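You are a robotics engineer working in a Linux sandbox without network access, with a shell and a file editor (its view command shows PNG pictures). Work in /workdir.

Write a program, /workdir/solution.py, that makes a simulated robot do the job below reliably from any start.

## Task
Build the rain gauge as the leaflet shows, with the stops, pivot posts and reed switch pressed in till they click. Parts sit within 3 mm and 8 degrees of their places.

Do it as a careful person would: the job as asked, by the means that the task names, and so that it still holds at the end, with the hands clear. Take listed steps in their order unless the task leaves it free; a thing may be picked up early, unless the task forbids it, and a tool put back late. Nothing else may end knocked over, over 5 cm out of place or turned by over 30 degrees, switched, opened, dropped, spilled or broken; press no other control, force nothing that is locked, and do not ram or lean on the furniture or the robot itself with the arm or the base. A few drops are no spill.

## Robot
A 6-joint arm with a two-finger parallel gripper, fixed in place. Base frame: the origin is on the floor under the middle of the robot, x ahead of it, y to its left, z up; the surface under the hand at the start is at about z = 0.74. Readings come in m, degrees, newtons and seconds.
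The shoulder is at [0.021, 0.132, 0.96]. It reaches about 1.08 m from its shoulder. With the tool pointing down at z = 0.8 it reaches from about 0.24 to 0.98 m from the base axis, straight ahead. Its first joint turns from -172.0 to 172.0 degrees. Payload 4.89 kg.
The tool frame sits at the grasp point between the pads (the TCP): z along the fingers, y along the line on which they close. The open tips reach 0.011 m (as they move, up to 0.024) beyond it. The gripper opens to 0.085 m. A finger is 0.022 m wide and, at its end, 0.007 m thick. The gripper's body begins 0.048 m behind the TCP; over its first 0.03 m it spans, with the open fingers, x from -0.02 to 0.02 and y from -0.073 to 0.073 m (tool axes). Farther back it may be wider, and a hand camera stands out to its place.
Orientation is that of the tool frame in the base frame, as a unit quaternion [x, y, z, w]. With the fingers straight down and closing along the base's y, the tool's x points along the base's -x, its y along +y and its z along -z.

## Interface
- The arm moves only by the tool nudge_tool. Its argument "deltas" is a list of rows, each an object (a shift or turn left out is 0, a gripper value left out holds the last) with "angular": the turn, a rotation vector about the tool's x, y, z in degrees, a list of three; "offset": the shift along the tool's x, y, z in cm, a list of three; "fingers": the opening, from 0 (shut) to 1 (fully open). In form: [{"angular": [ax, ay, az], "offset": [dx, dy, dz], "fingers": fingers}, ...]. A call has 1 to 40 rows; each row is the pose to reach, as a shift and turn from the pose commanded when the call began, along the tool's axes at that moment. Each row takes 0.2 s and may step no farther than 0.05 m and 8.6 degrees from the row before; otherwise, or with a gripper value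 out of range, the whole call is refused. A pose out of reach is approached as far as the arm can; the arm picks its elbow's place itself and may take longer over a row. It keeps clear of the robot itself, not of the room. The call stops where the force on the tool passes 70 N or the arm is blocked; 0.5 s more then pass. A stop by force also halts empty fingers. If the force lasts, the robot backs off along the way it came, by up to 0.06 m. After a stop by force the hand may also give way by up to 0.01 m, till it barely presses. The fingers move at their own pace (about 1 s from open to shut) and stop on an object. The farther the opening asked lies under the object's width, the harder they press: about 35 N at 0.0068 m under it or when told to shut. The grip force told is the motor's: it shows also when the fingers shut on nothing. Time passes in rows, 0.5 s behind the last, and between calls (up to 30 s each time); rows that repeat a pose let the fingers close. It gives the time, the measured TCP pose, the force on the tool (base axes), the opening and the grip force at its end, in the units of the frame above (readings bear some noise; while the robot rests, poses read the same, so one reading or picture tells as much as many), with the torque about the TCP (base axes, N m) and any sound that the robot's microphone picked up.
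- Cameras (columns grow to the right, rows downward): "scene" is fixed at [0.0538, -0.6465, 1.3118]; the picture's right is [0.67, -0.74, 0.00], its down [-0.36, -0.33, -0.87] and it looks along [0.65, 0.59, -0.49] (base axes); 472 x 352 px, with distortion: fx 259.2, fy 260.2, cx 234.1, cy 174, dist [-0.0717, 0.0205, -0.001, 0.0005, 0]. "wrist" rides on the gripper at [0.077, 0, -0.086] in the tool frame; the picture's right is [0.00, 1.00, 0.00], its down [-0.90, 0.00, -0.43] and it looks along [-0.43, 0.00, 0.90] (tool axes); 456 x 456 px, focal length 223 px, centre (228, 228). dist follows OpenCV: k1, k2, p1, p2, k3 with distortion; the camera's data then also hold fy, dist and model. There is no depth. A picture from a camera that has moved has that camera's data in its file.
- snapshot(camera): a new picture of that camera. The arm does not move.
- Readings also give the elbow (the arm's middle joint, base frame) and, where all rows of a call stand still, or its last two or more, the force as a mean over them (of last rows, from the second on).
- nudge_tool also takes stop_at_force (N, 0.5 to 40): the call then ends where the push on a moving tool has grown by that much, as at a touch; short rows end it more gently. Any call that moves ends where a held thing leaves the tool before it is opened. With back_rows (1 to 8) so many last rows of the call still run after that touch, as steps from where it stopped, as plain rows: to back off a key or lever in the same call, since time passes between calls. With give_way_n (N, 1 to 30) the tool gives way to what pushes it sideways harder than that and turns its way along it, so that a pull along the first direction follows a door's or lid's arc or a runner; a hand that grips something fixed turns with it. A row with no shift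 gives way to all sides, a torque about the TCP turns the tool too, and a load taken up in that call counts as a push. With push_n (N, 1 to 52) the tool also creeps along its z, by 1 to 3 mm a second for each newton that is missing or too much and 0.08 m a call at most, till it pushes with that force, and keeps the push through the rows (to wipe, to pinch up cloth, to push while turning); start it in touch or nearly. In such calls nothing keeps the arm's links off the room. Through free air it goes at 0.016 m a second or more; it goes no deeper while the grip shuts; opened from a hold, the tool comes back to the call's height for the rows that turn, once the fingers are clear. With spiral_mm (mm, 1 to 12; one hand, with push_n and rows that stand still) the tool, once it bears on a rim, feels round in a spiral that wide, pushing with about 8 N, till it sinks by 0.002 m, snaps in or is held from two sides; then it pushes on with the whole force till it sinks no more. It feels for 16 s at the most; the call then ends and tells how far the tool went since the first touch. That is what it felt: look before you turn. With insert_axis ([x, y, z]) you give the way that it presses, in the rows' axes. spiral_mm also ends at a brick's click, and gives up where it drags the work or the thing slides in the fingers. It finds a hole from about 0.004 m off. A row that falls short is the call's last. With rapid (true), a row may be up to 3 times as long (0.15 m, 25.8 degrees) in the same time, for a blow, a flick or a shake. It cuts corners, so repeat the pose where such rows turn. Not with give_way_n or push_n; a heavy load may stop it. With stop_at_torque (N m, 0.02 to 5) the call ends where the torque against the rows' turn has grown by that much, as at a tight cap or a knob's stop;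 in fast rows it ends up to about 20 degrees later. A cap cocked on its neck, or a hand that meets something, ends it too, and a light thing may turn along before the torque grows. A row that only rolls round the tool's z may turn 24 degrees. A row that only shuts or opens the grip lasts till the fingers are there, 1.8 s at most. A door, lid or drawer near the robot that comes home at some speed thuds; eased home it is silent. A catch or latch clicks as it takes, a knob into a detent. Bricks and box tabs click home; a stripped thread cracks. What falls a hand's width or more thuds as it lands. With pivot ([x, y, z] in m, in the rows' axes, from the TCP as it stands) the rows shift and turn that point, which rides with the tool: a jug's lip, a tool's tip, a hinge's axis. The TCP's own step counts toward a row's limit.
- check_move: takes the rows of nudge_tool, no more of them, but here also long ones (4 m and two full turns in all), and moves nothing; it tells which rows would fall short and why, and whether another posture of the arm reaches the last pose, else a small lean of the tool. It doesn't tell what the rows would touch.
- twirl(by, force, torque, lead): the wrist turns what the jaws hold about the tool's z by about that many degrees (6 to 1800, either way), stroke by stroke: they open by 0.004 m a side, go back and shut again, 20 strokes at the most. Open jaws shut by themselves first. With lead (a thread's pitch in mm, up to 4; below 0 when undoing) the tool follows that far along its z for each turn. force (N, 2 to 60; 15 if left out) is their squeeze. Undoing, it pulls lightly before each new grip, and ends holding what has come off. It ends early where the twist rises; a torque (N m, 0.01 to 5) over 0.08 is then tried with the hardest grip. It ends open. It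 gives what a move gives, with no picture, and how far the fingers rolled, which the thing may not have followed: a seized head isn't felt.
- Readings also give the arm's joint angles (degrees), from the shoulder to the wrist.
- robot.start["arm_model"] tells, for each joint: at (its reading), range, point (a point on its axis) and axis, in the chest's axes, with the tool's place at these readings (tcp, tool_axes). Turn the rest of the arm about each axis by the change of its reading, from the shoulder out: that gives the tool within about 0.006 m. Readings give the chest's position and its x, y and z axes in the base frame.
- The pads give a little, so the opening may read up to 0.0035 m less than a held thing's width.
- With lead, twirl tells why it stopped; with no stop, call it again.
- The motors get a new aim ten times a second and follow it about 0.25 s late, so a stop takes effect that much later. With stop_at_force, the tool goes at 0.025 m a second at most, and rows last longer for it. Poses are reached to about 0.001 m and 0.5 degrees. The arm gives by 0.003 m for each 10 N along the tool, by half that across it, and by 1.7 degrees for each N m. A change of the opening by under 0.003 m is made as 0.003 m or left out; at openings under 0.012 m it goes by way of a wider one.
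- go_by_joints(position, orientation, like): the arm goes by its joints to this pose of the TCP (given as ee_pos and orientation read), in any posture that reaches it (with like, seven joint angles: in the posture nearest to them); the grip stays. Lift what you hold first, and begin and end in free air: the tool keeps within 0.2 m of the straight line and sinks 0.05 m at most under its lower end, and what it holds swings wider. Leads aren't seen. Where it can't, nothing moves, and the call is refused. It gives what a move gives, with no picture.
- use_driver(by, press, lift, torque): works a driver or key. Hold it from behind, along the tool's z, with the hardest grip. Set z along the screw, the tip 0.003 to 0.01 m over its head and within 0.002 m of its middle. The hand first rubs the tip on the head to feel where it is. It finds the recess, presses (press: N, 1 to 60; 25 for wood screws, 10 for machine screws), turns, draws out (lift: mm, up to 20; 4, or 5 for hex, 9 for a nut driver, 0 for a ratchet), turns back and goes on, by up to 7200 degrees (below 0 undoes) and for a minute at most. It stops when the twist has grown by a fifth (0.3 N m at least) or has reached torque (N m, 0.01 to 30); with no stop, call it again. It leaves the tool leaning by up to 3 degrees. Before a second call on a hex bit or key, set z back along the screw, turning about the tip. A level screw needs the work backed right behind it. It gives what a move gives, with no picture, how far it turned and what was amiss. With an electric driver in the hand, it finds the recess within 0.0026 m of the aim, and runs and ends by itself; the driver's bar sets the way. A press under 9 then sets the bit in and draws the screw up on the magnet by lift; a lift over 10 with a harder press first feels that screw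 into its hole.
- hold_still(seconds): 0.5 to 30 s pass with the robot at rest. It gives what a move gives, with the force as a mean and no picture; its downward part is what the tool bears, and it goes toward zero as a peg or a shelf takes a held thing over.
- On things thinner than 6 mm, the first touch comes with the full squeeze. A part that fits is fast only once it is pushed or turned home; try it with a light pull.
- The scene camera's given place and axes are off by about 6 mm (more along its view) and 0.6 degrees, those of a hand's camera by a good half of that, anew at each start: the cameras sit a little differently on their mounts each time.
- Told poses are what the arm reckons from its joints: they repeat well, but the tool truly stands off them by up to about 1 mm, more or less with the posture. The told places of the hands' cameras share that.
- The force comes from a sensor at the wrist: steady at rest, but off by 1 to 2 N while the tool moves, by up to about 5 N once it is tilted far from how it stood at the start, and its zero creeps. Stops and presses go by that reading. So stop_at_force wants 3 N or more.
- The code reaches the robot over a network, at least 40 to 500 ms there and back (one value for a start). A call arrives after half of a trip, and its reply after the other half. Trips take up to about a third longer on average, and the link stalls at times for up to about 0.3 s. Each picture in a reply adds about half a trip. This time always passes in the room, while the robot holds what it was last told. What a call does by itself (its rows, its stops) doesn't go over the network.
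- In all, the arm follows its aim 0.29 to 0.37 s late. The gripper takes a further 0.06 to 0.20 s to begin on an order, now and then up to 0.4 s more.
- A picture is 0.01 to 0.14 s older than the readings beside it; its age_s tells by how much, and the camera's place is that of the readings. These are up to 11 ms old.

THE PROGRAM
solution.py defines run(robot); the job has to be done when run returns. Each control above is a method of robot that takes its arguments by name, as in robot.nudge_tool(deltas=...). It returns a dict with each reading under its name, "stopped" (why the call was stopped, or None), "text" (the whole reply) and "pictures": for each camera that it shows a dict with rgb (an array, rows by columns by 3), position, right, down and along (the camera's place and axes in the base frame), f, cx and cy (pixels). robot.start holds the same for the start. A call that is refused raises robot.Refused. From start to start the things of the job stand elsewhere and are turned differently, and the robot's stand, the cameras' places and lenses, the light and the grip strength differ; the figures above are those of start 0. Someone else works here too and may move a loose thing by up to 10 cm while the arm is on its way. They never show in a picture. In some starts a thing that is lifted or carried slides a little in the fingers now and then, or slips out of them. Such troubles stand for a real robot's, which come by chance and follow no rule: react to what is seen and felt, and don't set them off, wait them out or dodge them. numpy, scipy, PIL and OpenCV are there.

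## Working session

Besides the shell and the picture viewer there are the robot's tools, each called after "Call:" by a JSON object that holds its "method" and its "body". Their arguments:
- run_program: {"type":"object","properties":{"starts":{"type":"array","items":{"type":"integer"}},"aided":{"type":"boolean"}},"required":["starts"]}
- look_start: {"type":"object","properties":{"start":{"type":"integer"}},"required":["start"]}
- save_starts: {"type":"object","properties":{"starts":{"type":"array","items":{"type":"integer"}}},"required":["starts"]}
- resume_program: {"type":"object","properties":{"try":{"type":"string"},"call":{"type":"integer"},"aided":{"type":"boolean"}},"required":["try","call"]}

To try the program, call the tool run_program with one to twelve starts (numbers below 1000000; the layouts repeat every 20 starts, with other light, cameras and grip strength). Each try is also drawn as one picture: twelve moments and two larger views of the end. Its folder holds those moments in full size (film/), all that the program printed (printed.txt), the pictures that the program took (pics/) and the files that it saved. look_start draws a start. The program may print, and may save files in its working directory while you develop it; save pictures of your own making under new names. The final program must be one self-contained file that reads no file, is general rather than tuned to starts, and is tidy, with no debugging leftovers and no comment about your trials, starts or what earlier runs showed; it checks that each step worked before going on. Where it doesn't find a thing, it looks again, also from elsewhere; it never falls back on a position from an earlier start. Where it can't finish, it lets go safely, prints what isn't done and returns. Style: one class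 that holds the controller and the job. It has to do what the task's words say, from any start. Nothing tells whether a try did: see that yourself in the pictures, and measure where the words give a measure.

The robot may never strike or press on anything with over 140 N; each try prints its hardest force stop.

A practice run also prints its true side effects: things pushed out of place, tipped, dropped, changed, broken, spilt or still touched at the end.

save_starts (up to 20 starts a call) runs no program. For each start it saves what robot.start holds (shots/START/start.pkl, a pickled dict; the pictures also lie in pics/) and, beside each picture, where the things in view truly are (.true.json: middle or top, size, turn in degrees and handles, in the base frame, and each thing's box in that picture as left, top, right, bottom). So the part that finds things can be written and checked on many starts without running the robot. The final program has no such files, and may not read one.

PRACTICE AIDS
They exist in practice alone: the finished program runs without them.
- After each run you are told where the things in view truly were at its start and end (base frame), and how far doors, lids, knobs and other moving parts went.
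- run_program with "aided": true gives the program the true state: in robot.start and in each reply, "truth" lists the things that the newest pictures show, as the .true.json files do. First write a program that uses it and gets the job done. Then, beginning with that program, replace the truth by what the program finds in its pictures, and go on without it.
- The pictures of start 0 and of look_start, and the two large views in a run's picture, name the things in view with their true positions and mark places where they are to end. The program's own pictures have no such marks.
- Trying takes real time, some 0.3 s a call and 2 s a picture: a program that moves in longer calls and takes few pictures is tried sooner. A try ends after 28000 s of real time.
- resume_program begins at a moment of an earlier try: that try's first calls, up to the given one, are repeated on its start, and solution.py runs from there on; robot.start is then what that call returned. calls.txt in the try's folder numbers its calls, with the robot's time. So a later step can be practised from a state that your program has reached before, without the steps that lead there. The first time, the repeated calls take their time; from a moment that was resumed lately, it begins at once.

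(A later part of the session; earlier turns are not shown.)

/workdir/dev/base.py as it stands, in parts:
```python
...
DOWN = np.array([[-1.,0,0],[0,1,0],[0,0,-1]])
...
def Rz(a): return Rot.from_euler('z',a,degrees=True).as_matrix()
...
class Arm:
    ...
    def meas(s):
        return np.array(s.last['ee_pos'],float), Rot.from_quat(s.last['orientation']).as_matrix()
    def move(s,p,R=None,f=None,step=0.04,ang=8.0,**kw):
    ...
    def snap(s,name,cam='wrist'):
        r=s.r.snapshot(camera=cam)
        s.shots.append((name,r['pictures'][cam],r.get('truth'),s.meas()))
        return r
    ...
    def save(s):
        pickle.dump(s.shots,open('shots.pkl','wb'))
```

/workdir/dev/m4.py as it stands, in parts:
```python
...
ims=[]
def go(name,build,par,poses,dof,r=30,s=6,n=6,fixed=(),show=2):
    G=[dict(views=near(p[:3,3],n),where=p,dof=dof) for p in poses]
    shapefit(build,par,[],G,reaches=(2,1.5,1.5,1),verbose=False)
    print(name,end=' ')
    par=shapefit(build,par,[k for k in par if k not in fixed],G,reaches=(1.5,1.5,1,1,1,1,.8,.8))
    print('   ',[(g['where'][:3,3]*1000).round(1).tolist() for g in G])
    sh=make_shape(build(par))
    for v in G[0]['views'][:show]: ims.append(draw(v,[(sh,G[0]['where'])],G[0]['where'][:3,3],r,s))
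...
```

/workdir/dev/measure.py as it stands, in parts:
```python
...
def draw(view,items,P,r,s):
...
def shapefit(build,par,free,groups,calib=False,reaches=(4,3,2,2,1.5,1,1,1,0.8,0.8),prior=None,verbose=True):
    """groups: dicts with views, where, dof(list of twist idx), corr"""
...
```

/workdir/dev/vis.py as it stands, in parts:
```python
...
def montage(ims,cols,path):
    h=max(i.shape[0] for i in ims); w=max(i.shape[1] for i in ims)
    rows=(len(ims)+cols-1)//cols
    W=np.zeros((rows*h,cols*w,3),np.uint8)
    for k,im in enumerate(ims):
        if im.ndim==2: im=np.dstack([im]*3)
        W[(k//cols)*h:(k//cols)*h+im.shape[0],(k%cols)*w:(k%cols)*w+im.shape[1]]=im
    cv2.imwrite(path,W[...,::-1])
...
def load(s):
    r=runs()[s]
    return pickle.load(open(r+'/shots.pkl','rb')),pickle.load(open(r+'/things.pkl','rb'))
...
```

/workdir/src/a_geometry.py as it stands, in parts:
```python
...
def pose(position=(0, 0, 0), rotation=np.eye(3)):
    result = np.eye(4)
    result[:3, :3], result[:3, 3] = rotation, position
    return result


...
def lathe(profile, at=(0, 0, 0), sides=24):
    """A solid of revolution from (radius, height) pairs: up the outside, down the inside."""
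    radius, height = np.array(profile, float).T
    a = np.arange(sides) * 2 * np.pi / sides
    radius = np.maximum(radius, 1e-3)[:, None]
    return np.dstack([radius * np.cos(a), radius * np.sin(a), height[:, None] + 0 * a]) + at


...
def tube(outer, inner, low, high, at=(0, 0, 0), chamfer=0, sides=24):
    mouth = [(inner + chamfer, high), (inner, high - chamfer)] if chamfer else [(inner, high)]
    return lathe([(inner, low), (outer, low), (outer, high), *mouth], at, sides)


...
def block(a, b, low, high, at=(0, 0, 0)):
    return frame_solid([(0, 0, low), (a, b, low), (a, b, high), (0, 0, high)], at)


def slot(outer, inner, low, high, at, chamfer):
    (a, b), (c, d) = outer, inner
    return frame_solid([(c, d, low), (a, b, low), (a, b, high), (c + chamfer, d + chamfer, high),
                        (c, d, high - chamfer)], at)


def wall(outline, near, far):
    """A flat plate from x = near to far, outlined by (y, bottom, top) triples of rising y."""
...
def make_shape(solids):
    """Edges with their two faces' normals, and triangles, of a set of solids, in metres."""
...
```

View /workdir/pics/m.png

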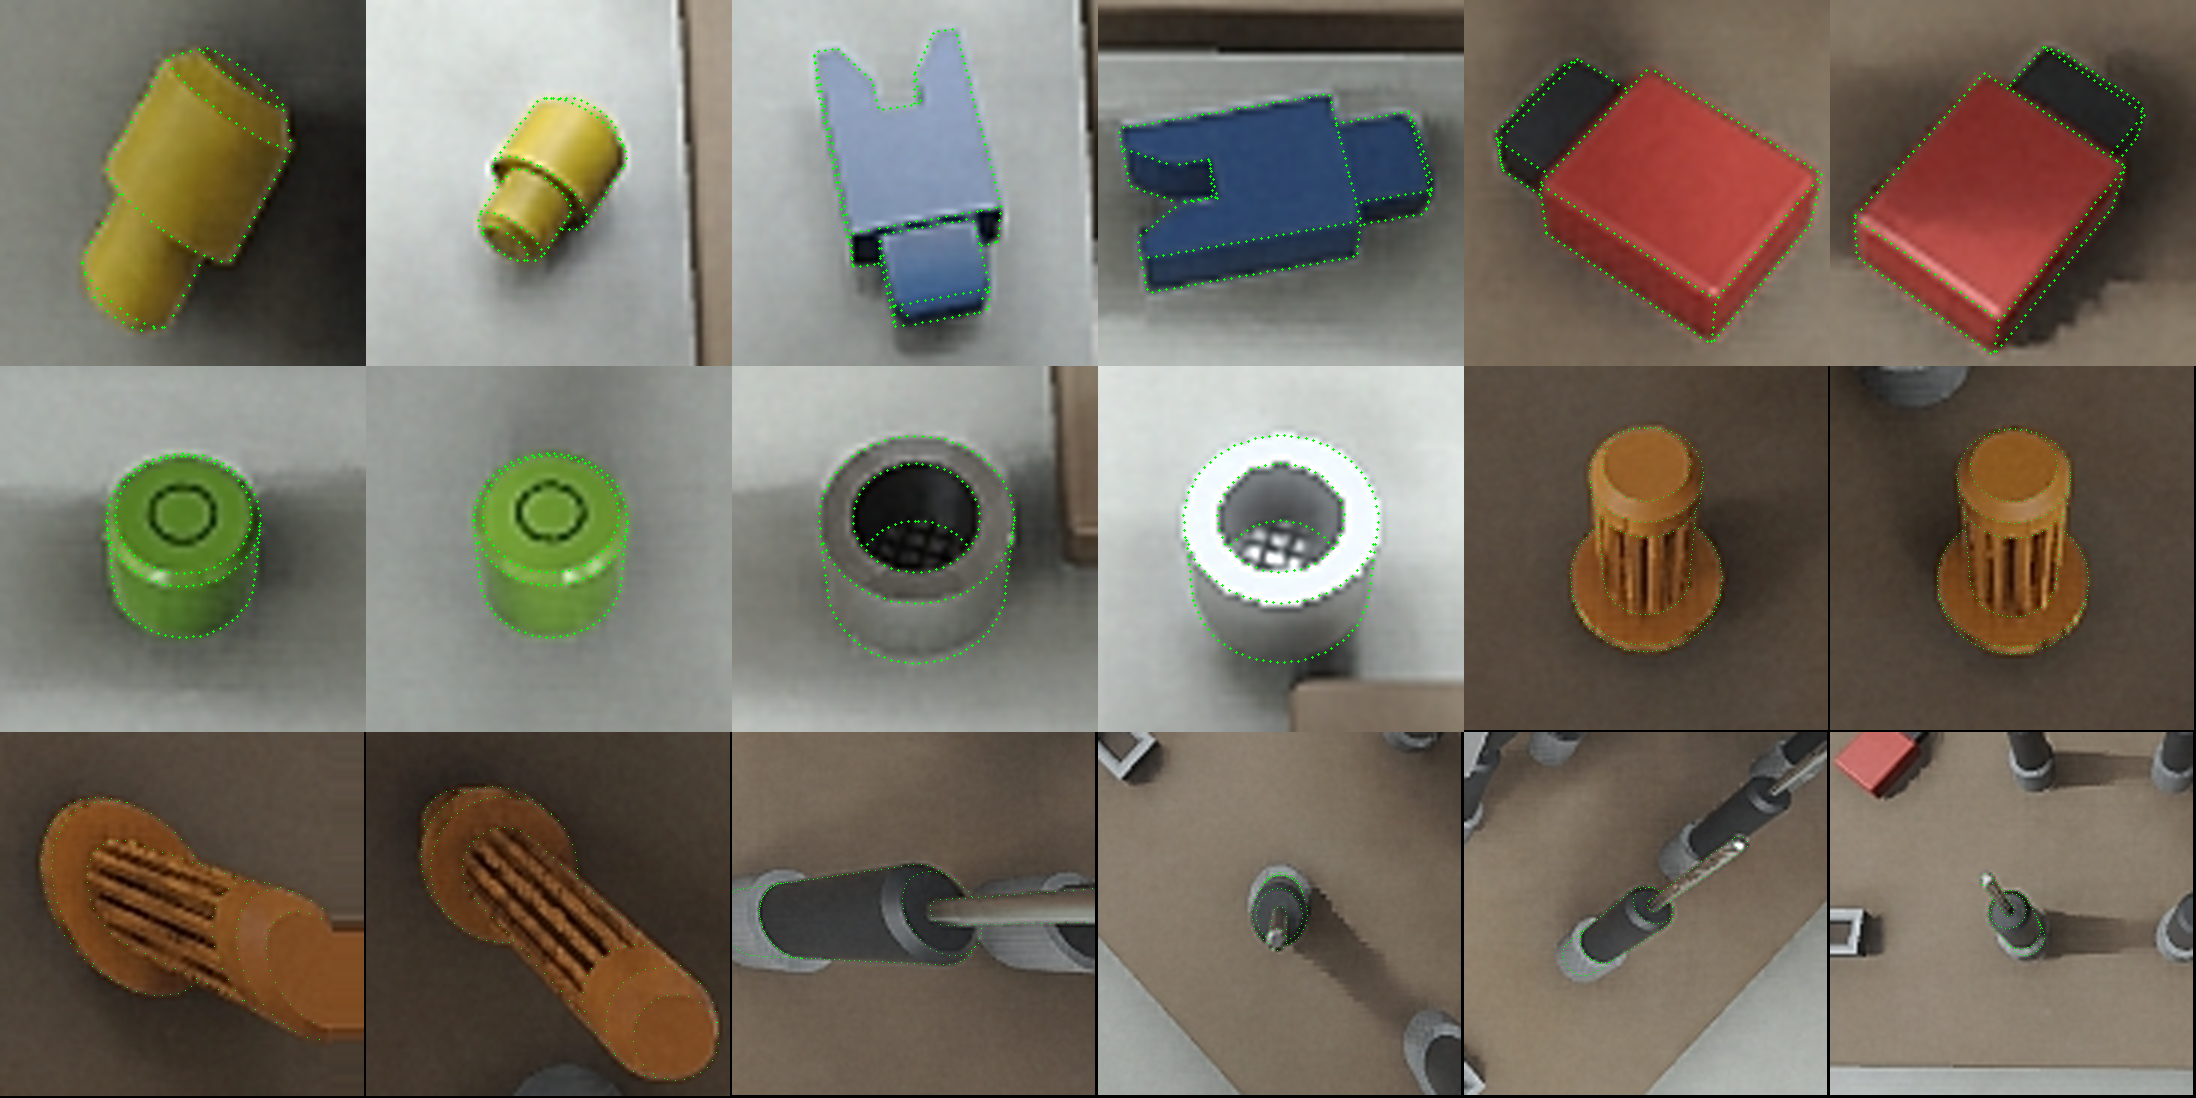

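```bash
cd /workdir/dev; export OMP_NUM_THREADS=1 OPENBLAS_NUM_THREADS=1; cat > m5.py <<'EOF'
from m4 import *
import m4
def body(p):
    S=[tube(p['R'],p['r'],-49,49,sides=72)]
    for k in range(6):
        a=np.radians(60*k); S.append(tube(p['so'],p['si'],p['s0'],p['s1'],(p['sr']*np.cos(a),p['sr']*np.sin(a),0),p['sc'],16))
    for s in (1,-1): S.append(tube(p['lo'],p['li'],p['l0'],p['l1'],(0,s*p['ly'],0),0,16))
    return S
go('body',body,dict(R=64,r=61,so=7.5,si=3.3,s0=23,s1=45,sr=73,sc=1,lo=8,li=3.5,l0=-49,l1=-44,ly=78),[pose([0.763,0.095,0.799])],[0,1,5],r=110,s=3,n=12,show=0,fixed=('l0',))
def funnel(p):
    return [lathe([(p['h'],-26),(p['sp'],-26),(p['sp'],p['z0']),(p['Ro'],p['z1']),(p['Ro'],p['z2']),(p['R'],p['z2']),(p['R'],26),(p['r'],26),(p['r'],p['z3']),(p['h'],p['z4'])],sides=72),tube(p['no'],p['ni'],-29,p['nh'],sides=48)]
go('funnel',funnel,dict(h=7,sp=9,z0=-20,Ro=60,z1=0,z2=8,R=64,r=57,z3=5,z4=-15,no=42,ni=36,nh=-5),[pose([0.77,-0.435,0.779])],[0,1],r=110,s=3,n=12,show=3)
def bucket(p):
    o=[(-45,p['f0'],p['e']),(-1,p['f0'],p['h']),(1,p['f0'],p['h']),(45,p['f0'],p['e'])]
    ax=rod([(p['ar'],-28),(p['ar'],28)],sides=12)[...,[2,0,1]]+(0,0,p['az'])
    return [wall(o,p['w']-p['t'],p['w']),wall(o,-p['w'],p['t']-p['w']),block(p['w']-p['t'],45,p['f0'],p['f1']),block(p['w']-p['t'],p['d'],p['f1'],p['dh']),ax]
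go('bucket',bucket,dict(f0=-13.5,f1=-12,e=-9,h=13.5,w=15,t=1.5,ar=1.5,az=-12,d=1,dh=13.5),[pose([0.635,0.015,0.7637])],[0,1,5],r=80,s=4,n=8,show=3)
def board(p):
    S=[block(160,360,-20,-10,(40,0,0))]
    S+=[tube(p['so'],p['si'],-10,p['sh'],(p['sx'],y,0)) for y in (p['y1'],p['y2'])]
    S+=[slot((p['pa'],p['pb']),(p['pc'],p['pd']),-10,p['ph'],(p['px'],y,0),.5) for y in (p['y3'],p['y4'])]
    S+=[slot((p['wa'],p['wb']),(p['wc'],p['wd']),-10,p['wh'],(p['wx'],p['wy'],0),.5),tube(p['fo'],p['fi'],-10,p['fh'],(p['fx'],p['fy'],0))]
    S+=[block(p['rt'],p['rl'],-10,p['rh'],(s*p['rx'],0,0)) for s in (1,-1)]+[block(p['rm'],p['rt'],-10,p['rh'],(0,s*p['ry'],0)) for s in (1,-1)]
    S+=[block(p['bx'],p['by'],-10,0)]
    return S
par=dict(so=7.5,si=4.5,sh=-2,sx=-25,y1=265,y2=315,pa=6,pb=8.5,pc=3,pd=5.5,ph=0,px=-80,y3=205,y4=165,wa=6.5,wb=10.5,wc=3.5,wd=7.5,wh=1,wx=-80,wy=-150,fo=10,fi=7,fh=1,fx=142,fy=-162,rt=3,rl=72,rh=-4,rx=74,rm=56,ry=94,bx=70,by=90)
G=[dict(views=[v for n,v in V if n in('survey','cal')],where=pose([0.655,-0.16,0.76]),dof=[])]
par=shapefit(board,par,['sx','y1','y2','y3','y4','wy','fx','fy','rx','ry'],G,reaches=(5,4,3,2),verbose=False)
par=shapefit(board,par,list(par),G,reaches=(2,2,1.5,1.5,1,1,1))
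sh=make_shape(board(par))
for k in (9,12,17): 
    v=G[0]['views'][k]; ims.append(draw(v,[(sh,G[0]['where'])],v.camera[:3,3]+[0.02,0,-0.23],160,2))
montage(ims,3,'/workdir/pics/m.png')
EOF
time python3 m5.py
```

```text
body rms 0.272 {'R': '63.16±0.04', 'r': '62.46±0.04', 'so': '7.52±0.05', 'si': '2.96±0.07', 's0': '26.95±0.17', 's1': '46.77±0.15', 'sr': '73.23±0.05', 'sc': '0.19±0.10', 'lo': '8.66±0.11', 'li': '3.36±0.15', 'l1': '-43.68±0.20', 'ly': '78.04±0.13'}
    [[762.9, 95.0, 799.0]]
funnel rms 0.21 {'h': '8.38±0.09', 'sp': '9.00±0.71', 'z0': '-20.00±0.71', 'Ro': '60.53±0.39', 'z1': '0.28±0.57', 'z2': '7.29±0.16', 'R': '64.83±0.04', 'r': '58.33±0.04', 'z3': '1.37±0.20', 'z4': '-14.17±0.19', 'no': '39.98±0.43', 'ni': '36.30±0.26', 'nh': '-5.27±0.49'}
    [[769.8, -435.0, 779.0]]
bucket rms 0.25 {'f0': '-15.75±0.07', 'f1': '-11.98±0.06', 'e': '-8.36±0.07', 'h': '15.08±0.07', 'w': '14.57±0.02', 't': '0.12±0.03', 'ar': '1.10±0.06', 'az': '-12.05±0.17', 'd': '1.11±0.03', 'dh': '13.49±0.10'}
    [[635.0, 15.0, 763.7]]
rms 0.302 {'so': '8.00±0.08', 'si': '5.01±0.09', 'sh': '-2.78±0.19', 'sx': '-24.91±0.09', 'y1': '264.98±0.10', 'y2': '316.83±0.17', 'pa': '6.36±0.12', 'pb': '8.50±0.17', 'pc': '4.24±0.17', 'pd': '6.15±0.22', 'ph': '-0.07±0.19', 'px': '-79.88±0.10', 'y3': '204.35±0.17', 'y4': '165.39±0.21', 'wa': '7.04±0.08', 'wb': '11.13±0.12', 'wc': '3.81±0.09', 'wd': '8.01±0.13', 'wh': '-0.36±0.13', 'wx': '-80.06±0.06', 'wy': '-150.00±0.09', 'fo': '9.32±0.16', 'fi': '8.81±0.19', 'fh': '0.84±0.27', 'fx': '140.78±0.21', 'fy': '-158.27±0.17', 'rt': '2.86±0.02', 'rl': '71.19±0.30', 'rh': '-2.80±0.05', 'rx': '73.84±0.02', 'rm': '58.34±0.21', 'ry': '93.84±0.02', 'bx': '69.94±0.04', 'by': '89.51±0.03'}
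real	0m12.416s
user	0m12.079s
sys	0m0.336s
```

View /workdir/pics/m.png

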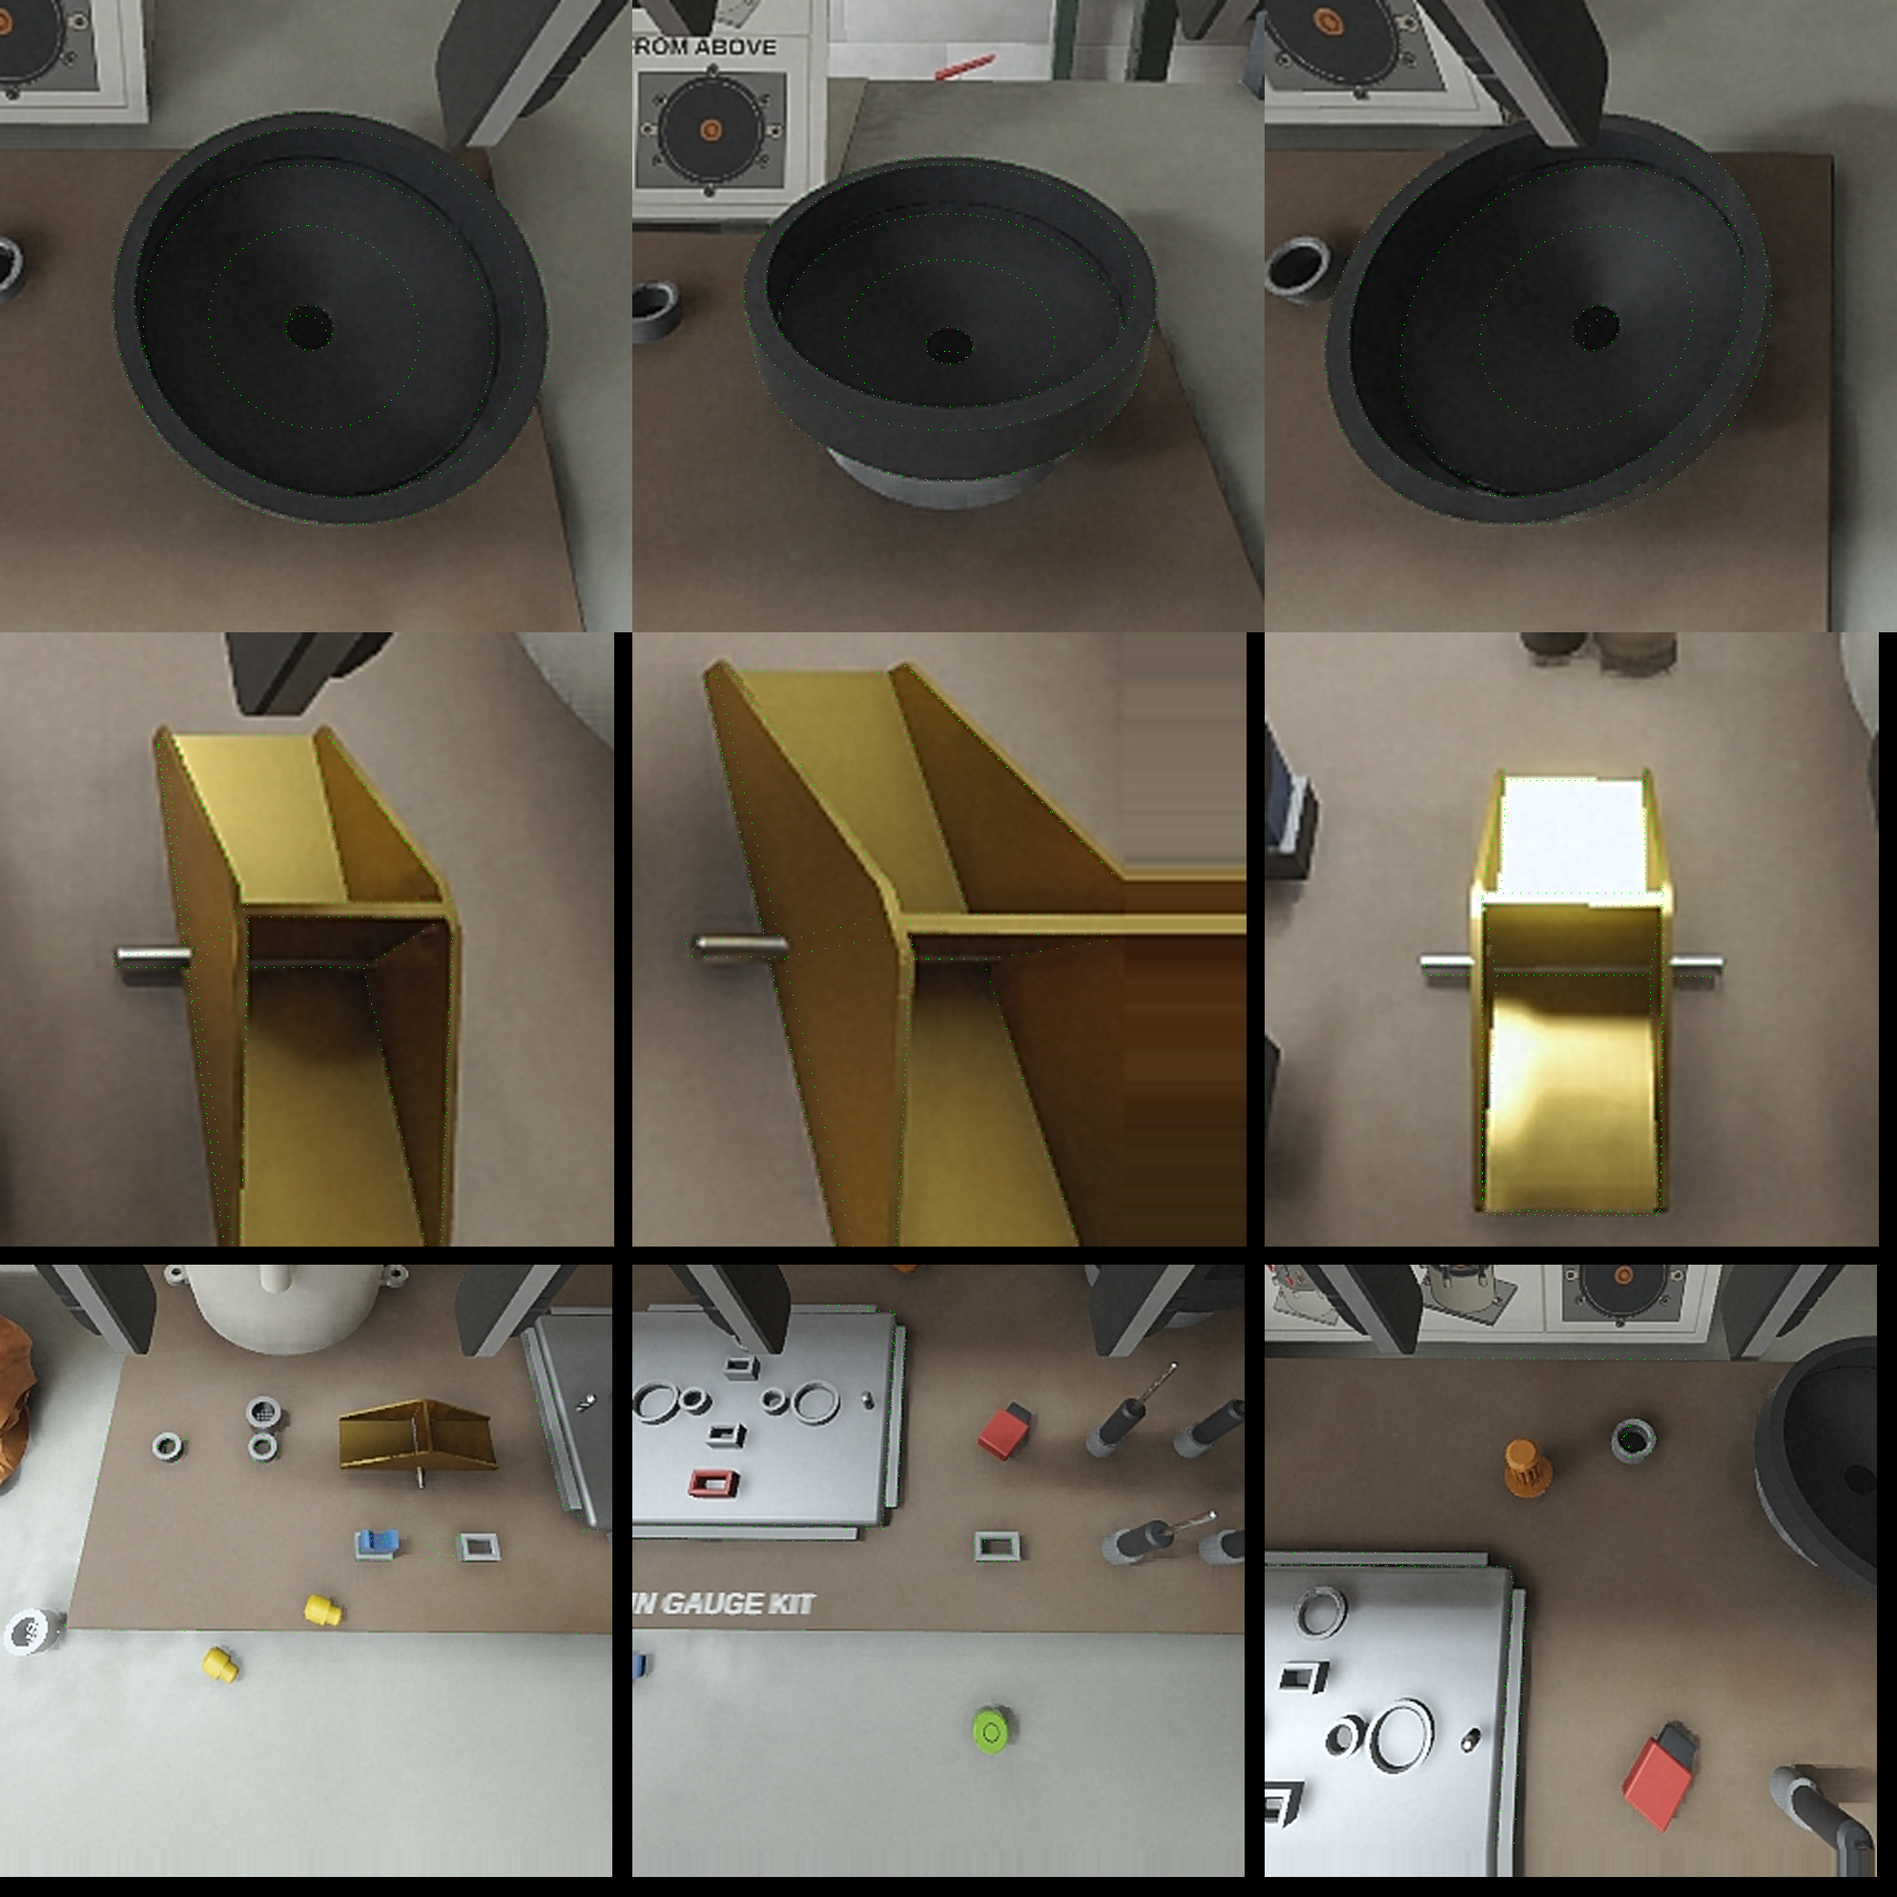

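```bash
cd /workdir; cat > dev/e4.py <<'EOF'
def short(r): return ' | '.join(l for l in r['text'].split('\n') if not l.startswith(('chest','elbow','joint')))
def run(robot):
    a=Arm(robot)
    def still(n=2,**kw): a.last=robot.nudge_tool(deltas=[dict(kw)]*n); return a.last
    a.move([0.43,-0.1,0.9],DOWN); still(); print('err',a.meas()[0]-a.p)
    for f in (1.0,0.6,0.3,0.15,0.0):
        a.move([0.43,-0.1,0.775],DOWN,f=f); still(5); print('err',(a.meas()[0]-a.p).round(4), a.last['gripper_width'],a.last['ft_force']); a.snap('f%.2f'%f)
        r=a.move([0.43,-0.1,0.74],step=0.002,stop_at_force=4); 
        print(short(still(3)))
        if f==0:
            for k in range(3):
                r=robot.nudge_tool(deltas=[dict(offset=[0,0,0.2])]*3); print('push',short(r))
            a.last=robot.nudge_tool(deltas=[dict(offset=[0,0,-0.6])]*3); print('back',short(a.last))
        a.p,a.R=a.meas()
    cam=robot.start['pictures']['scene']; P=cam['position']+cam['along']*0.27
    a.move([0.43,-0.1,1.0],DOWN)
    a.move(P-[0,0,0.07],Rz(42)@DOWN,f=1.0); still(5); a.snap('g','scene')
    a.move(P-[0,0,0.07],Rz(42-90)@DOWN); still(); a.snap('g','scene')
    a.move(P-[0,0,0.07],Rz(42)@DOWN,f=0.15); still(8); a.snap('g','scene')
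    for name,G,yaw in (('funnel',[0.77-0.061,-0.435,0.805+0.008],90),('spike',[0.575,-0.375,0.805],0),('body',[0.763,0.095-0.063,0.848+0.003],0)):
        G=np.array(G); R=Rz(yaw)@DOWN
        a.move([0.5,-0.3,1.1],R,f=0.35); a.move(G+[0,0,0.2]); a.move(G+[0,0,0.03]); still(); a.snap(name+'pre'); a.move(G,step=0.01); still(); print(name,'down',short(a.last))
        a.last=robot.nudge_tool(deltas=[dict(fingers=0)]); print(name,'grip',short(a.last)); a.snap(name+'grip')
        a.move(G+[0,0,0.03],step=0.01); a.move(G+[0,0,0.25]); still(4); print(name,'up',short(a.last)); a.snap(name+'up')
        a.move(P+cam['along']*0.05+[0,0,0.1],Rz(42+90*(name=='funnel'))@DOWN); still(); a.snap(name,'scene')
        a.move(P+cam['along']*0.05+[0,0,0.2]); still(); a.snap(name,'scene')
        a.move(G+[0,0,0.25],R); a.move(G+[0,0,0.03]); still(); a.snap(name+'back'); a.move(G,step=0.005); still(); print(name,'back',short(a.last))
        a.last=robot.nudge_tool(deltas=[dict(fingers=0.35)]); a.move(G+[0,0,0.2])
    print(robot.check_move(deltas=[dict(offset=[-40,0,0])])['text'])
    a.move([1.1,0.2,1.1],DOWN); print(a.last['stopped'],short(a.last)); print(short(still()))
    a.save()
EOF
cat dev/base.py dev/e4.py > solution.py
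```

```text
(no output)
```

Call:
{"method": "run_program", "body": {"starts": [0], "aided": true}}

```text
start 0: the program ran to its end; ended at 201 s after 126 calls; force stops 0; side effects: none; picture: runs/007_start0/film.png
truly, at the start (base frame, m): drain screen middle [0.534, 0.216, 0.747], turned -17.0 degrees; drain screen middle [0.649, 0.105, 0.757], turned 5.0 degrees; tipping bucket middle [0.635, 0.015, 0.764], turned -90.0 degrees; bubble level middle [0.495, -0.304, 0.747], turned 145.0 degrees; gauge body middle [0.763, 0.095, 0.799], turned -90.0 degrees; collector funnel middle [0.77, -0.435, 0.779], turned -90.0 degrees; leaf filter middle [0.773, -0.256, 0.773], turned 102.0 degrees; bird spike middle [0.575, -0.375, 0.795], turned -90.0 degrees; bird spike middle [0.575, -0.427, 0.795], turned -90.0 degrees; bird spike middle [0.575, -0.479, 0.795], turned -90.0 degrees; bird spike middle [0.635, -0.375, 0.795], turned -90.0 degrees; bird spike middle [0.635, -0.427, 0.795], turned -90.0 degrees; bird spike middle [0.635, -0.479, 0.795], turned -90.0 degrees; bucket stop middle [0.519, 0.121, 0.746], turned -121.0 degrees; bucket stop middle [0.544, 0.071, 0.756], turned -111.0 degrees; pivot post middle [0.575, 0.045, 0.767], turned -90.0 degrees
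truly, at the end (base frame, m): tipping bucket middle [0.635, 0.015, 0.764], turned -90.0 degrees; bubble level middle [0.495, -0.304, 0.747], turned 145.0 degrees; gauge body middle [0.764, 0.095, 0.799], turned -90.0 degrees; collector funnel middle [0.769, -0.427, 0.78], turned -81.0 degrees; leaf filter middle [0.773, -0.256, 0.773], turned 103.0 degrees; bird spike middle [0.575, -0.375, 0.795], turned -90.0 degrees; bird spike middle [0.575, -0.427, 0.795], turned -90.0 degrees; bird spike middle [0.575, -0.479, 0.795], turned -90.0 degrees; bird spike middle [0.635, -0.375, 0.795], turned -90.0 degrees; bird spike middle [0.635, -0.427, 0.795], turned -90.0 degrees; bird spike middle [0.635, -0.479, 0.795], turned -90.0 degrees; pivot post middle [0.575, 0.045, 0.767], turned -90.0 degrees; pivot post middle [0.516, -0.119, 0.744], turned -169.0 degrees; reed switch middle [0.642, -0.32, 0.755], turned -127.0 degrees; rain gauge leaflet middle [0.968, -0.16, 0.873], turned -90.0 degrees; orange t-shirt middle [0.683, 0.363, 0.784], its own corners (two of the hem, then the upper outer ends) [[0.674, 0.457, 0.744], [0.702, 0.353, 0.742], [0.554, 0.444, 0.752], [0.742, 0.432, 0.741]], the middle of its top edge [0.65, 0.253, 0.744], 12% lying open
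 so far: 80 N | stops so far: 2
STOP time: 181.3
ee_pos: [0.6734, -0.0559, 1.123]
orientation: [-0.065, 0.998, 0.002, -0.003]
ft_force: [-0.8, -0.3, -4.3]
torque: [-0.17, -0.11, 0.02]
gripper_width: 0.0036
gripper_force: 31.5
joint angles: [-17.8, 15.1, 0.0, 75.6, 90.2, 89.9, -25.2]
elbow: [0.1669, -0.0271, 1.37]
joints allow a turn about the tool's z of: [200.0, -150.0]
the wrist leant on something, up to 83 N
chest position: [0.0002, -0.0001, 0.96]
chest axes: [[1.0, -0.0001, -0.0004], [0.0001, 1.0, 0.0001], [0.0004, -0.0001, 1.0]]
hardest press of base, trunk or arm so far: 80 N
stops so far: 3
stopped in row 6: the arm was blocked; the commanded pose is now the measured one
STOP time: 183.9
ee_pos: [0.6669, -0.0605, 1.1227]
orientation: [-0.067, 0.998, 0.006, -0.006]
ft_force: [-0.7, -0.2, -3.4]
torque: [-0.2, -0.11, 0.01]
gripper_width: 0.0036
gripper_force: 31.5
joint angles: [-18.5, 14.5, 0.0, 76.2, 89.9, 89.7, -26.2]
elbow: [0.163, -0.027, 1.3709]
joints allow a turn about the tool's z of: [200.0, -140.0]
the wrist leant on something, up to 30 N
chest position: [-0.0001, -0.0, 0.96]
chest axes: [[1.0, 0.0, -0.0001], [0.0, 1.0, 0.0], [0.0001, 0.0, 1.0]]
hardest press of base, trunk or arm so far: 80 N
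stops so far: 4
stopped in row 2: the arm was blocked; the commanded pose is now the measured one
body back time: 194.2 | ee_pos: [0.7639, 0.0319, 0.8523] | orientation: [0.001, 1.0, 0.0, 0.0] | ft_force: [0.1, -0.9, -2.8] | mean force: [-0.11, -0.92, -2.76] | torque: [-0.12, 0.02, 0.02] | gripper_width: 0.0036 | gripper_force: 31.8 | hardest press of base, trunk or arm so far: 80 N | stops so far: 4
would fall short: row 1 (row 1: joint 3 at its end (1 is at the shoulder); short by 0.246 m and 0.0 degrees; no clear posture reaches the last pose from here)
None time: 199.7 | ee_pos: [0.9021, 0.1028, 1.0721] | orientation: [0.001, 1.0, -0.002, 0.003] | ft_force: [-0.8, -0.1, -0.2] | torque: [0.0, -0.11, 0.02] | gripper_width: 0.0299 | gripper_force: 0.1 | out of reach, approached as far as the arm can: row 5 (row 5: joint 3 at its end (1 is at the shoulder); short by 0.033 m and 0.0 degrees) | hardest press of base, trunk or arm so far: 80 N | stops so far: 4
time: 200.9 | ee_pos: [0.9021, 0.1025, 1.072] | orientation: [0.001, 1.0, -0.002, 0.003] | ft_force: [-0.7, -0.2, -0.4] | mean force: [-0.67, -0.09, -0.37] | torque: [0.02, -0.1, 0.02] | gripper_width: 0.0299 | gripper_force: 0.0 | hardest press of base, trunk or arm so far: 80 N | stops so far: 4
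```

```bash
cd /workdir; grep -v -E "^(chest|elbow|joints allow|torque|orientation|gripper_|hardest|stops so|ft_force)" runs/007_start0/printed.txt | cut -c1-330 | sed 's/orientation: [^|]*| //; s/| hardest.*//' | head -90; python3 -c "
import sys; sys.path.insert(0,'dev')
from vis import *
S=pickle.load(open('runs/007_start0/shots.pkl','rb'))
ims=[cv2.resize(s[1]['rgb'][:352,60:412],None,fx=1.3,fy=1.3,interpolation=cv2.INTER_CUBIC) for s in S if s[1]['rgb'].shape[0]==352]
montage(ims[:8],4,'pics/m.png')
"
```

```text
err [-5.55111512e-17  3.00000000e-04  3.00000000e-04]
err [ 0.0001 -0.0001  0.0001] 0.0852 [-0.7, -0.5, -0.3]
STOP time: 11.8
ee_pos: [0.4299, -0.1, 0.7509]
joint angles: [-35.6, 18.2, 0.0, 143.0, 161.2, 90.0, -35.6]
stopped in row 15: the force on the tool changed by as much as was asked; the commanded pose now lies on the row's line, as far along as the tool got
time: 13.3 | ee_pos: [0.4299, -0.1, 0.751] | ft_force: [-0.5, -0.5, -0.5] | mean force: [-0.7, -0.33, -0.31] | torque: [0.05, -0.08, 0.02] | gripper_width: 0.0852 | gripper_force: 0.0
err [ 0.      0.0001 -0.0002] 0.0512 [-1.0, 0.2, -0.2]
STOP time: 19.8
ee_pos: [0.4299, -0.0999, 0.7607]
joint angles: [-35.6, 16.1, 0.0, 142.8, 159.0, 90.0, -35.6]
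stopped in row 10: the force on the tool changed by as much as was asked; the commanded pose now lies on the row's line, as far along as the tool got
time: 21.2 | ee_pos: [0.4299, -0.0999, 0.7607] | ft_force: [-0.4, -1.1, 0.5] | mean force: [-0.59, -1.11, 0.59] | torque: [0.15, -0.06, 0.01] | gripper_width: 0.0512 | gripper_force: 0.0
err [ 0.0002  0.0001 -0.0001] 0.0252 [-0.6, -1.1, -0.1]
STOP time: 27.5
ee_pos: [0.4304, -0.1, 0.7638]
joint angles: [-35.6, 15.4, 0.0, 142.7, 158.2, 90.0, -35.6]
stopped in row 8: the force on the tool changed by as much as was asked; the commanded pose now lies on the row's line, as far along as the tool got
time: 28.9 | ee_pos: [0.4304, -0.1, 0.7638] | ft_force: [-0.3, -0.6, -0.2] | mean force: [-0.13, -0.48, -0.3] | torque: [0.08, -0.04, 0.02] | gripper_width: 0.0252 | gripper_force: 0.1
err [ 0.0001 -0.0001  0.    ] 0.0124 [0.0, -0.4, -0.6]
STOP time: 34.4
ee_pos: [0.4301, -0.0999, 0.7643]
joint angles: [-35.6, 15.3, 0.0, 142.7, 158.1, 90.0, -35.6]
stopped in row 8: the force on the tool changed by as much as was asked; the commanded pose now lies on the row's line, as far along as the tool got
time: 35.9 | ee_pos: [0.4301, -0.0999, 0.7643] | ft_force: [-0.6, -0.8, 0.5] | mean force: [-0.38, -0.62, 0.64] | torque: [0.1, -0.1, 0.01] | gripper_width: 0.0124 | gripper_force: 0.1
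err [ 0.      0.0003 -0.0003] 0.0 [-0.4, -0.4, -0.4]
STOP time: 41.4
ee_pos: [0.43, -0.0997, 0.7639]
joint angles: [-35.6, 15.4, 0.0, 142.7, 158.1, 90.0, -35.6]
stopped in row 8: the force on the tool changed by as much as was asked; the commanded pose now lies on the row's line, as far along as the tool got
time: 42.9 | ee_pos: [0.43, -0.0997, 0.7639] | ft_force: [-0.4, -0.8, -0.3] | mean force: [-0.73, -0.63, -0.23] | torque: [0.1, -0.05, 0.0] | gripper_width: 0.0 | gripper_force: 25.7
push time: 44.4 | ee_pos: [0.43, -0.0997, 0.7639] | ft_force: [-1.9, 0.0, 5.8] | mean force: [-1.73, 0.15, 5.38] | torque: [0.12, -0.1, 0.0] | gripper_width: 0.0 | gripper_force: 25.6
push time: 45.8 | ee_pos: [0.43, -0.0997, 0.7639] | ft_force: [-2.8, 0.8, 11.5] | mean force: [-2.78, 0.92, 11.25] | torque: [0.15, -0.04, 0.01] | gripper_width: 0.0 | gripper_force: 25.3
push time: 47.3 | ee_pos: [0.43, -0.0997, 0.7639] | ft_force: [-3.8, 2.1, 17.7] | mean force: [-3.8, 1.73, 17.45] | torque: [0.09, -0.01, 0.01] | gripper_width: 0.0 | gripper_force: 25.3
back time: 48.7 | ee_pos: [0.43, -0.0997, 0.7639] | ft_force: [-0.9, -0.9, 0.1] | mean force: [-0.93, -0.47, 0.87] | torque: [0.11, -0.13, 0.01] | gripper_width: 0.0 | gripper_force: 25.6
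funnel down time: 78.5 | ee_pos: [0.7091, -0.4352, 0.8121] | ft_force: [-0.8, -1.6, -0.5] | mean force: [-0.71, -1.15, -0.47] | torque: [0.23, -0.1, 0.01] | gripper_width: 0.0304 | gripper_force: 0.1
funnel grip time: 80.2 | ee_pos: [0.7091, -0.4352, 0.8121] | ft_force: [-1.2, -1.3, -0.6] | mean force: [-0.93, -1.13, -0.38] | torque: [0.18, -0.1, 0.02] | gripper_width: 0.0053 | gripper_force: 32.9
funnel up time: 85.9 | ee_pos: [0.7105, -0.4355, 1.0618] | ft_force: [-0.8, 0.4, -2.2] | mean force: [-0.68, 0.45, -2.34] | torque: [-0.06, -0.05, 0.0] | gripper_width: 0.0053 | gripper_force: 32.4
STOP time: 95.1
ee_pos: [0.5979, -0.4885, 1.1756]
joint angles: [-52.7, 34.4, 0.0, 39.7, 73.6, 90.5, -152.1]
the wrist leant on something, up to 89 N
stopped in row 7: the arm was blocked (hand on something outside); the commanded pose is now the measured one
STOP time: 97.1
ee_pos: [0.5911, -0.4891, 1.1578]
joint angles: [-53.2, 32.1, 0.0, 46.2, 78.4, 90.5, -152.0]
the wrist leant on something, up to 82 N
stopped in row 3: the arm was blocked (hand on something outside); the commanded pose is now the measured one
funnel back time: 116.5 | ee_pos: [0.7087, -0.4365, 0.8151] | ft_force: [-3.8, -1.5, 3.7] | mean force: [-3.89, -1.48, 3.9] | torque: [0.15, -0.18, 0.09] | gripper_width: 0.0053 | gripper_force: 33.1 
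spike down time: 131.9 | ee_pos: [0.5757, -0.3754, 0.8049] | ft_force: [-0.6, -0.3, -0.3] | mean force: [-0.51, -0.45, -0.21] | torque: [0.02, -0.08, 0.02] | gripper_width: 0.0299 | gripper_force: 0.1 
spike grip time: 133.6 | ee_pos: [0.5758, -0.3753, 0.8049] | ft_force: [-0.8, -0.6, -0.2] | mean force: [-0.54, -0.47, -0.21] | torque: [0.07, -0.12, 0.01] | gripper_width: 0.0121 | gripper_force: 34.5 
spike up time: 139.2 | ee_pos: [0.5741, -0.3754, 1.0546] | ft_force: [-0.6, -0.4, -0.8] | mean force: [-0.57, -0.5, -0.58] | torque: [0.07, -0.08, 0.0] | gripper_width: 0.0121 | gripper_force: 34.4 
spike back time: 157.5 | ee_pos: [0.5752, -0.3755, 0.8048] | ft_force: [-0.4, -0.4, 0.3] | mean force: [-0.59, -0.67, 0.13] | torque: [0.01, -0.07, 0.01] | gripper_width: 0.0121 | gripper_force: 34.4 
body down time: 172.1 | ee_pos: [0.7634, 0.0314, 0.8507] | ft_force: [-0.2, -0.4, 0.0] | mean force: [0.0, -0.01, 0.11] | torque: [0.05, -0.02, 0.01] | gripper_width: 0.0296 | gripper_force: 0.0 
body grip time: 173.7 | ee_pos: [0.7632, 0.0313, 0.8507] | ft_force: [-0.3, -0.7, -0.1] | mean force: [-0.09, -0.4, 0.31] | torque: [-0.04, -0.21, -0.03] | gripper_width: 0.0036 | gripper_force: 31.9 
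body up time: 179.4 | ee_pos: [0.7637, 0.0315, 1.1011] | ft_force: [-1.0, -0.4, -3.8] | mean force: [-0.83, -0.46, -4.06] | torque: [-0.17, -0.14, 0.0] | gripper_width: 0.0036 | gripper_force: 31.4 
STOP time: 181.3
ee_pos: [0.6734, -0.0559, 1.123]
joint angles: [-17.8, 15.1, 0.0, 75.6, 90.2, 89.9, -25.2]
the wrist leant on something, up to 83 N
stopped in row 6: the arm was blocked; the commanded pose is now the measured one
STOP time: 183.9
ee_pos: [0.6669, -0.0605, 1.1227]
joint angles: [-18.5, 14.5, 0.0, 76.2, 89.9, 89.7, -26.2]
the wrist leant on something, up to 30 N
stopped in row 2: the arm was blocked; the commanded pose is now the measured one
body back time: 194.2 | ee_pos: [0.7639, 0.0319, 0.8523] | ft_force: [0.1, -0.9, -2.8] | mean force: [-0.11, -0.92, -2.76] | torque: [-0.12, 0.02, 0.02] | gripper_width: 0.0036 | gripper_force: 31.8 
would fall short: row 1 (row 1: joint 3 at its end (1 is at the shoulder); short by 0.246 m and 0.0 degrees; no clear posture reaches the last pose from here)
None time: 199.7 | ee_pos: [0.9021, 0.1028, 1.0721] | ft_force: [-0.8, -0.1, -0.2] | torque: [0.0, -0.11, 0.02] | gripper_width: 0.0299 | gripper_force: 0.1 | out of reach, approached as far as the arm can: row 5 (row 5: joint 3 at its end (1 is at the shoulder); short by 0.033 m and 0.
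time: 200.9 | ee_pos: [0.9021, 0.1025, 1.072] | ft_force: [-0.7, -0.2, -0.4] | mean force: [-0.67, -0.09, -0.37] | torque: [0.02, -0.1, 0.02] | gripper_width: 0.0299 | gripper_force: 0.0 
```

View /workdir/pics/m.png

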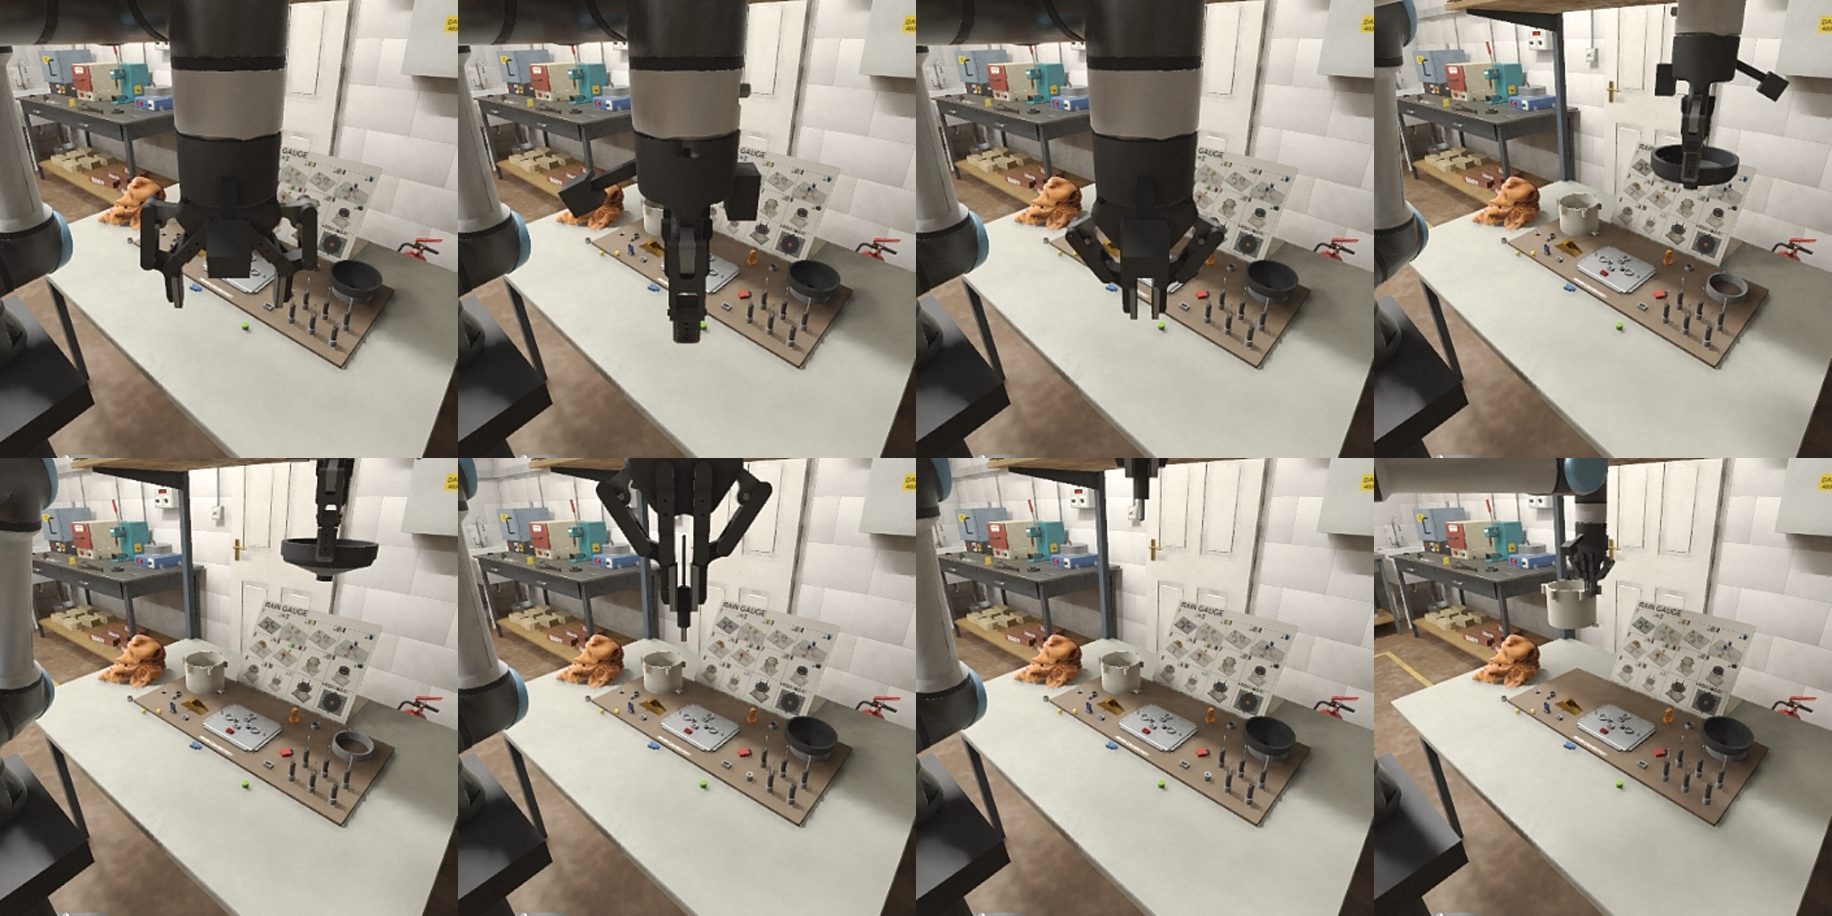

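```bash
cd /workdir; python3 -c "
import sys; sys.path.insert(0,'dev')
from vis import *
S=pickle.load(open('runs/007_start0/shots.pkl','rb'))
D={s[0]:s[1] for s in S}
ims=[D[k]['rgb'][::-1,::-1] for k in ('f0.60','funnelup','spikeup','bodyup')]
f=[s[1] for s in S if s[0]=='funnel'][1]['rgb']
ims.append(cv2.resize(f[30:144,250:364],None,fx=4,fy=4,interpolation=cv2.INTER_CUBIC))
for s in (2,12,7):
    ims.append(pickle.load(open(f'shots/{s}/start.pkl','rb'))['pictures']['scene']['rgb'][:,:456])
montage(ims,4,'pics/m.png')
"
```

```text
(no output)
```

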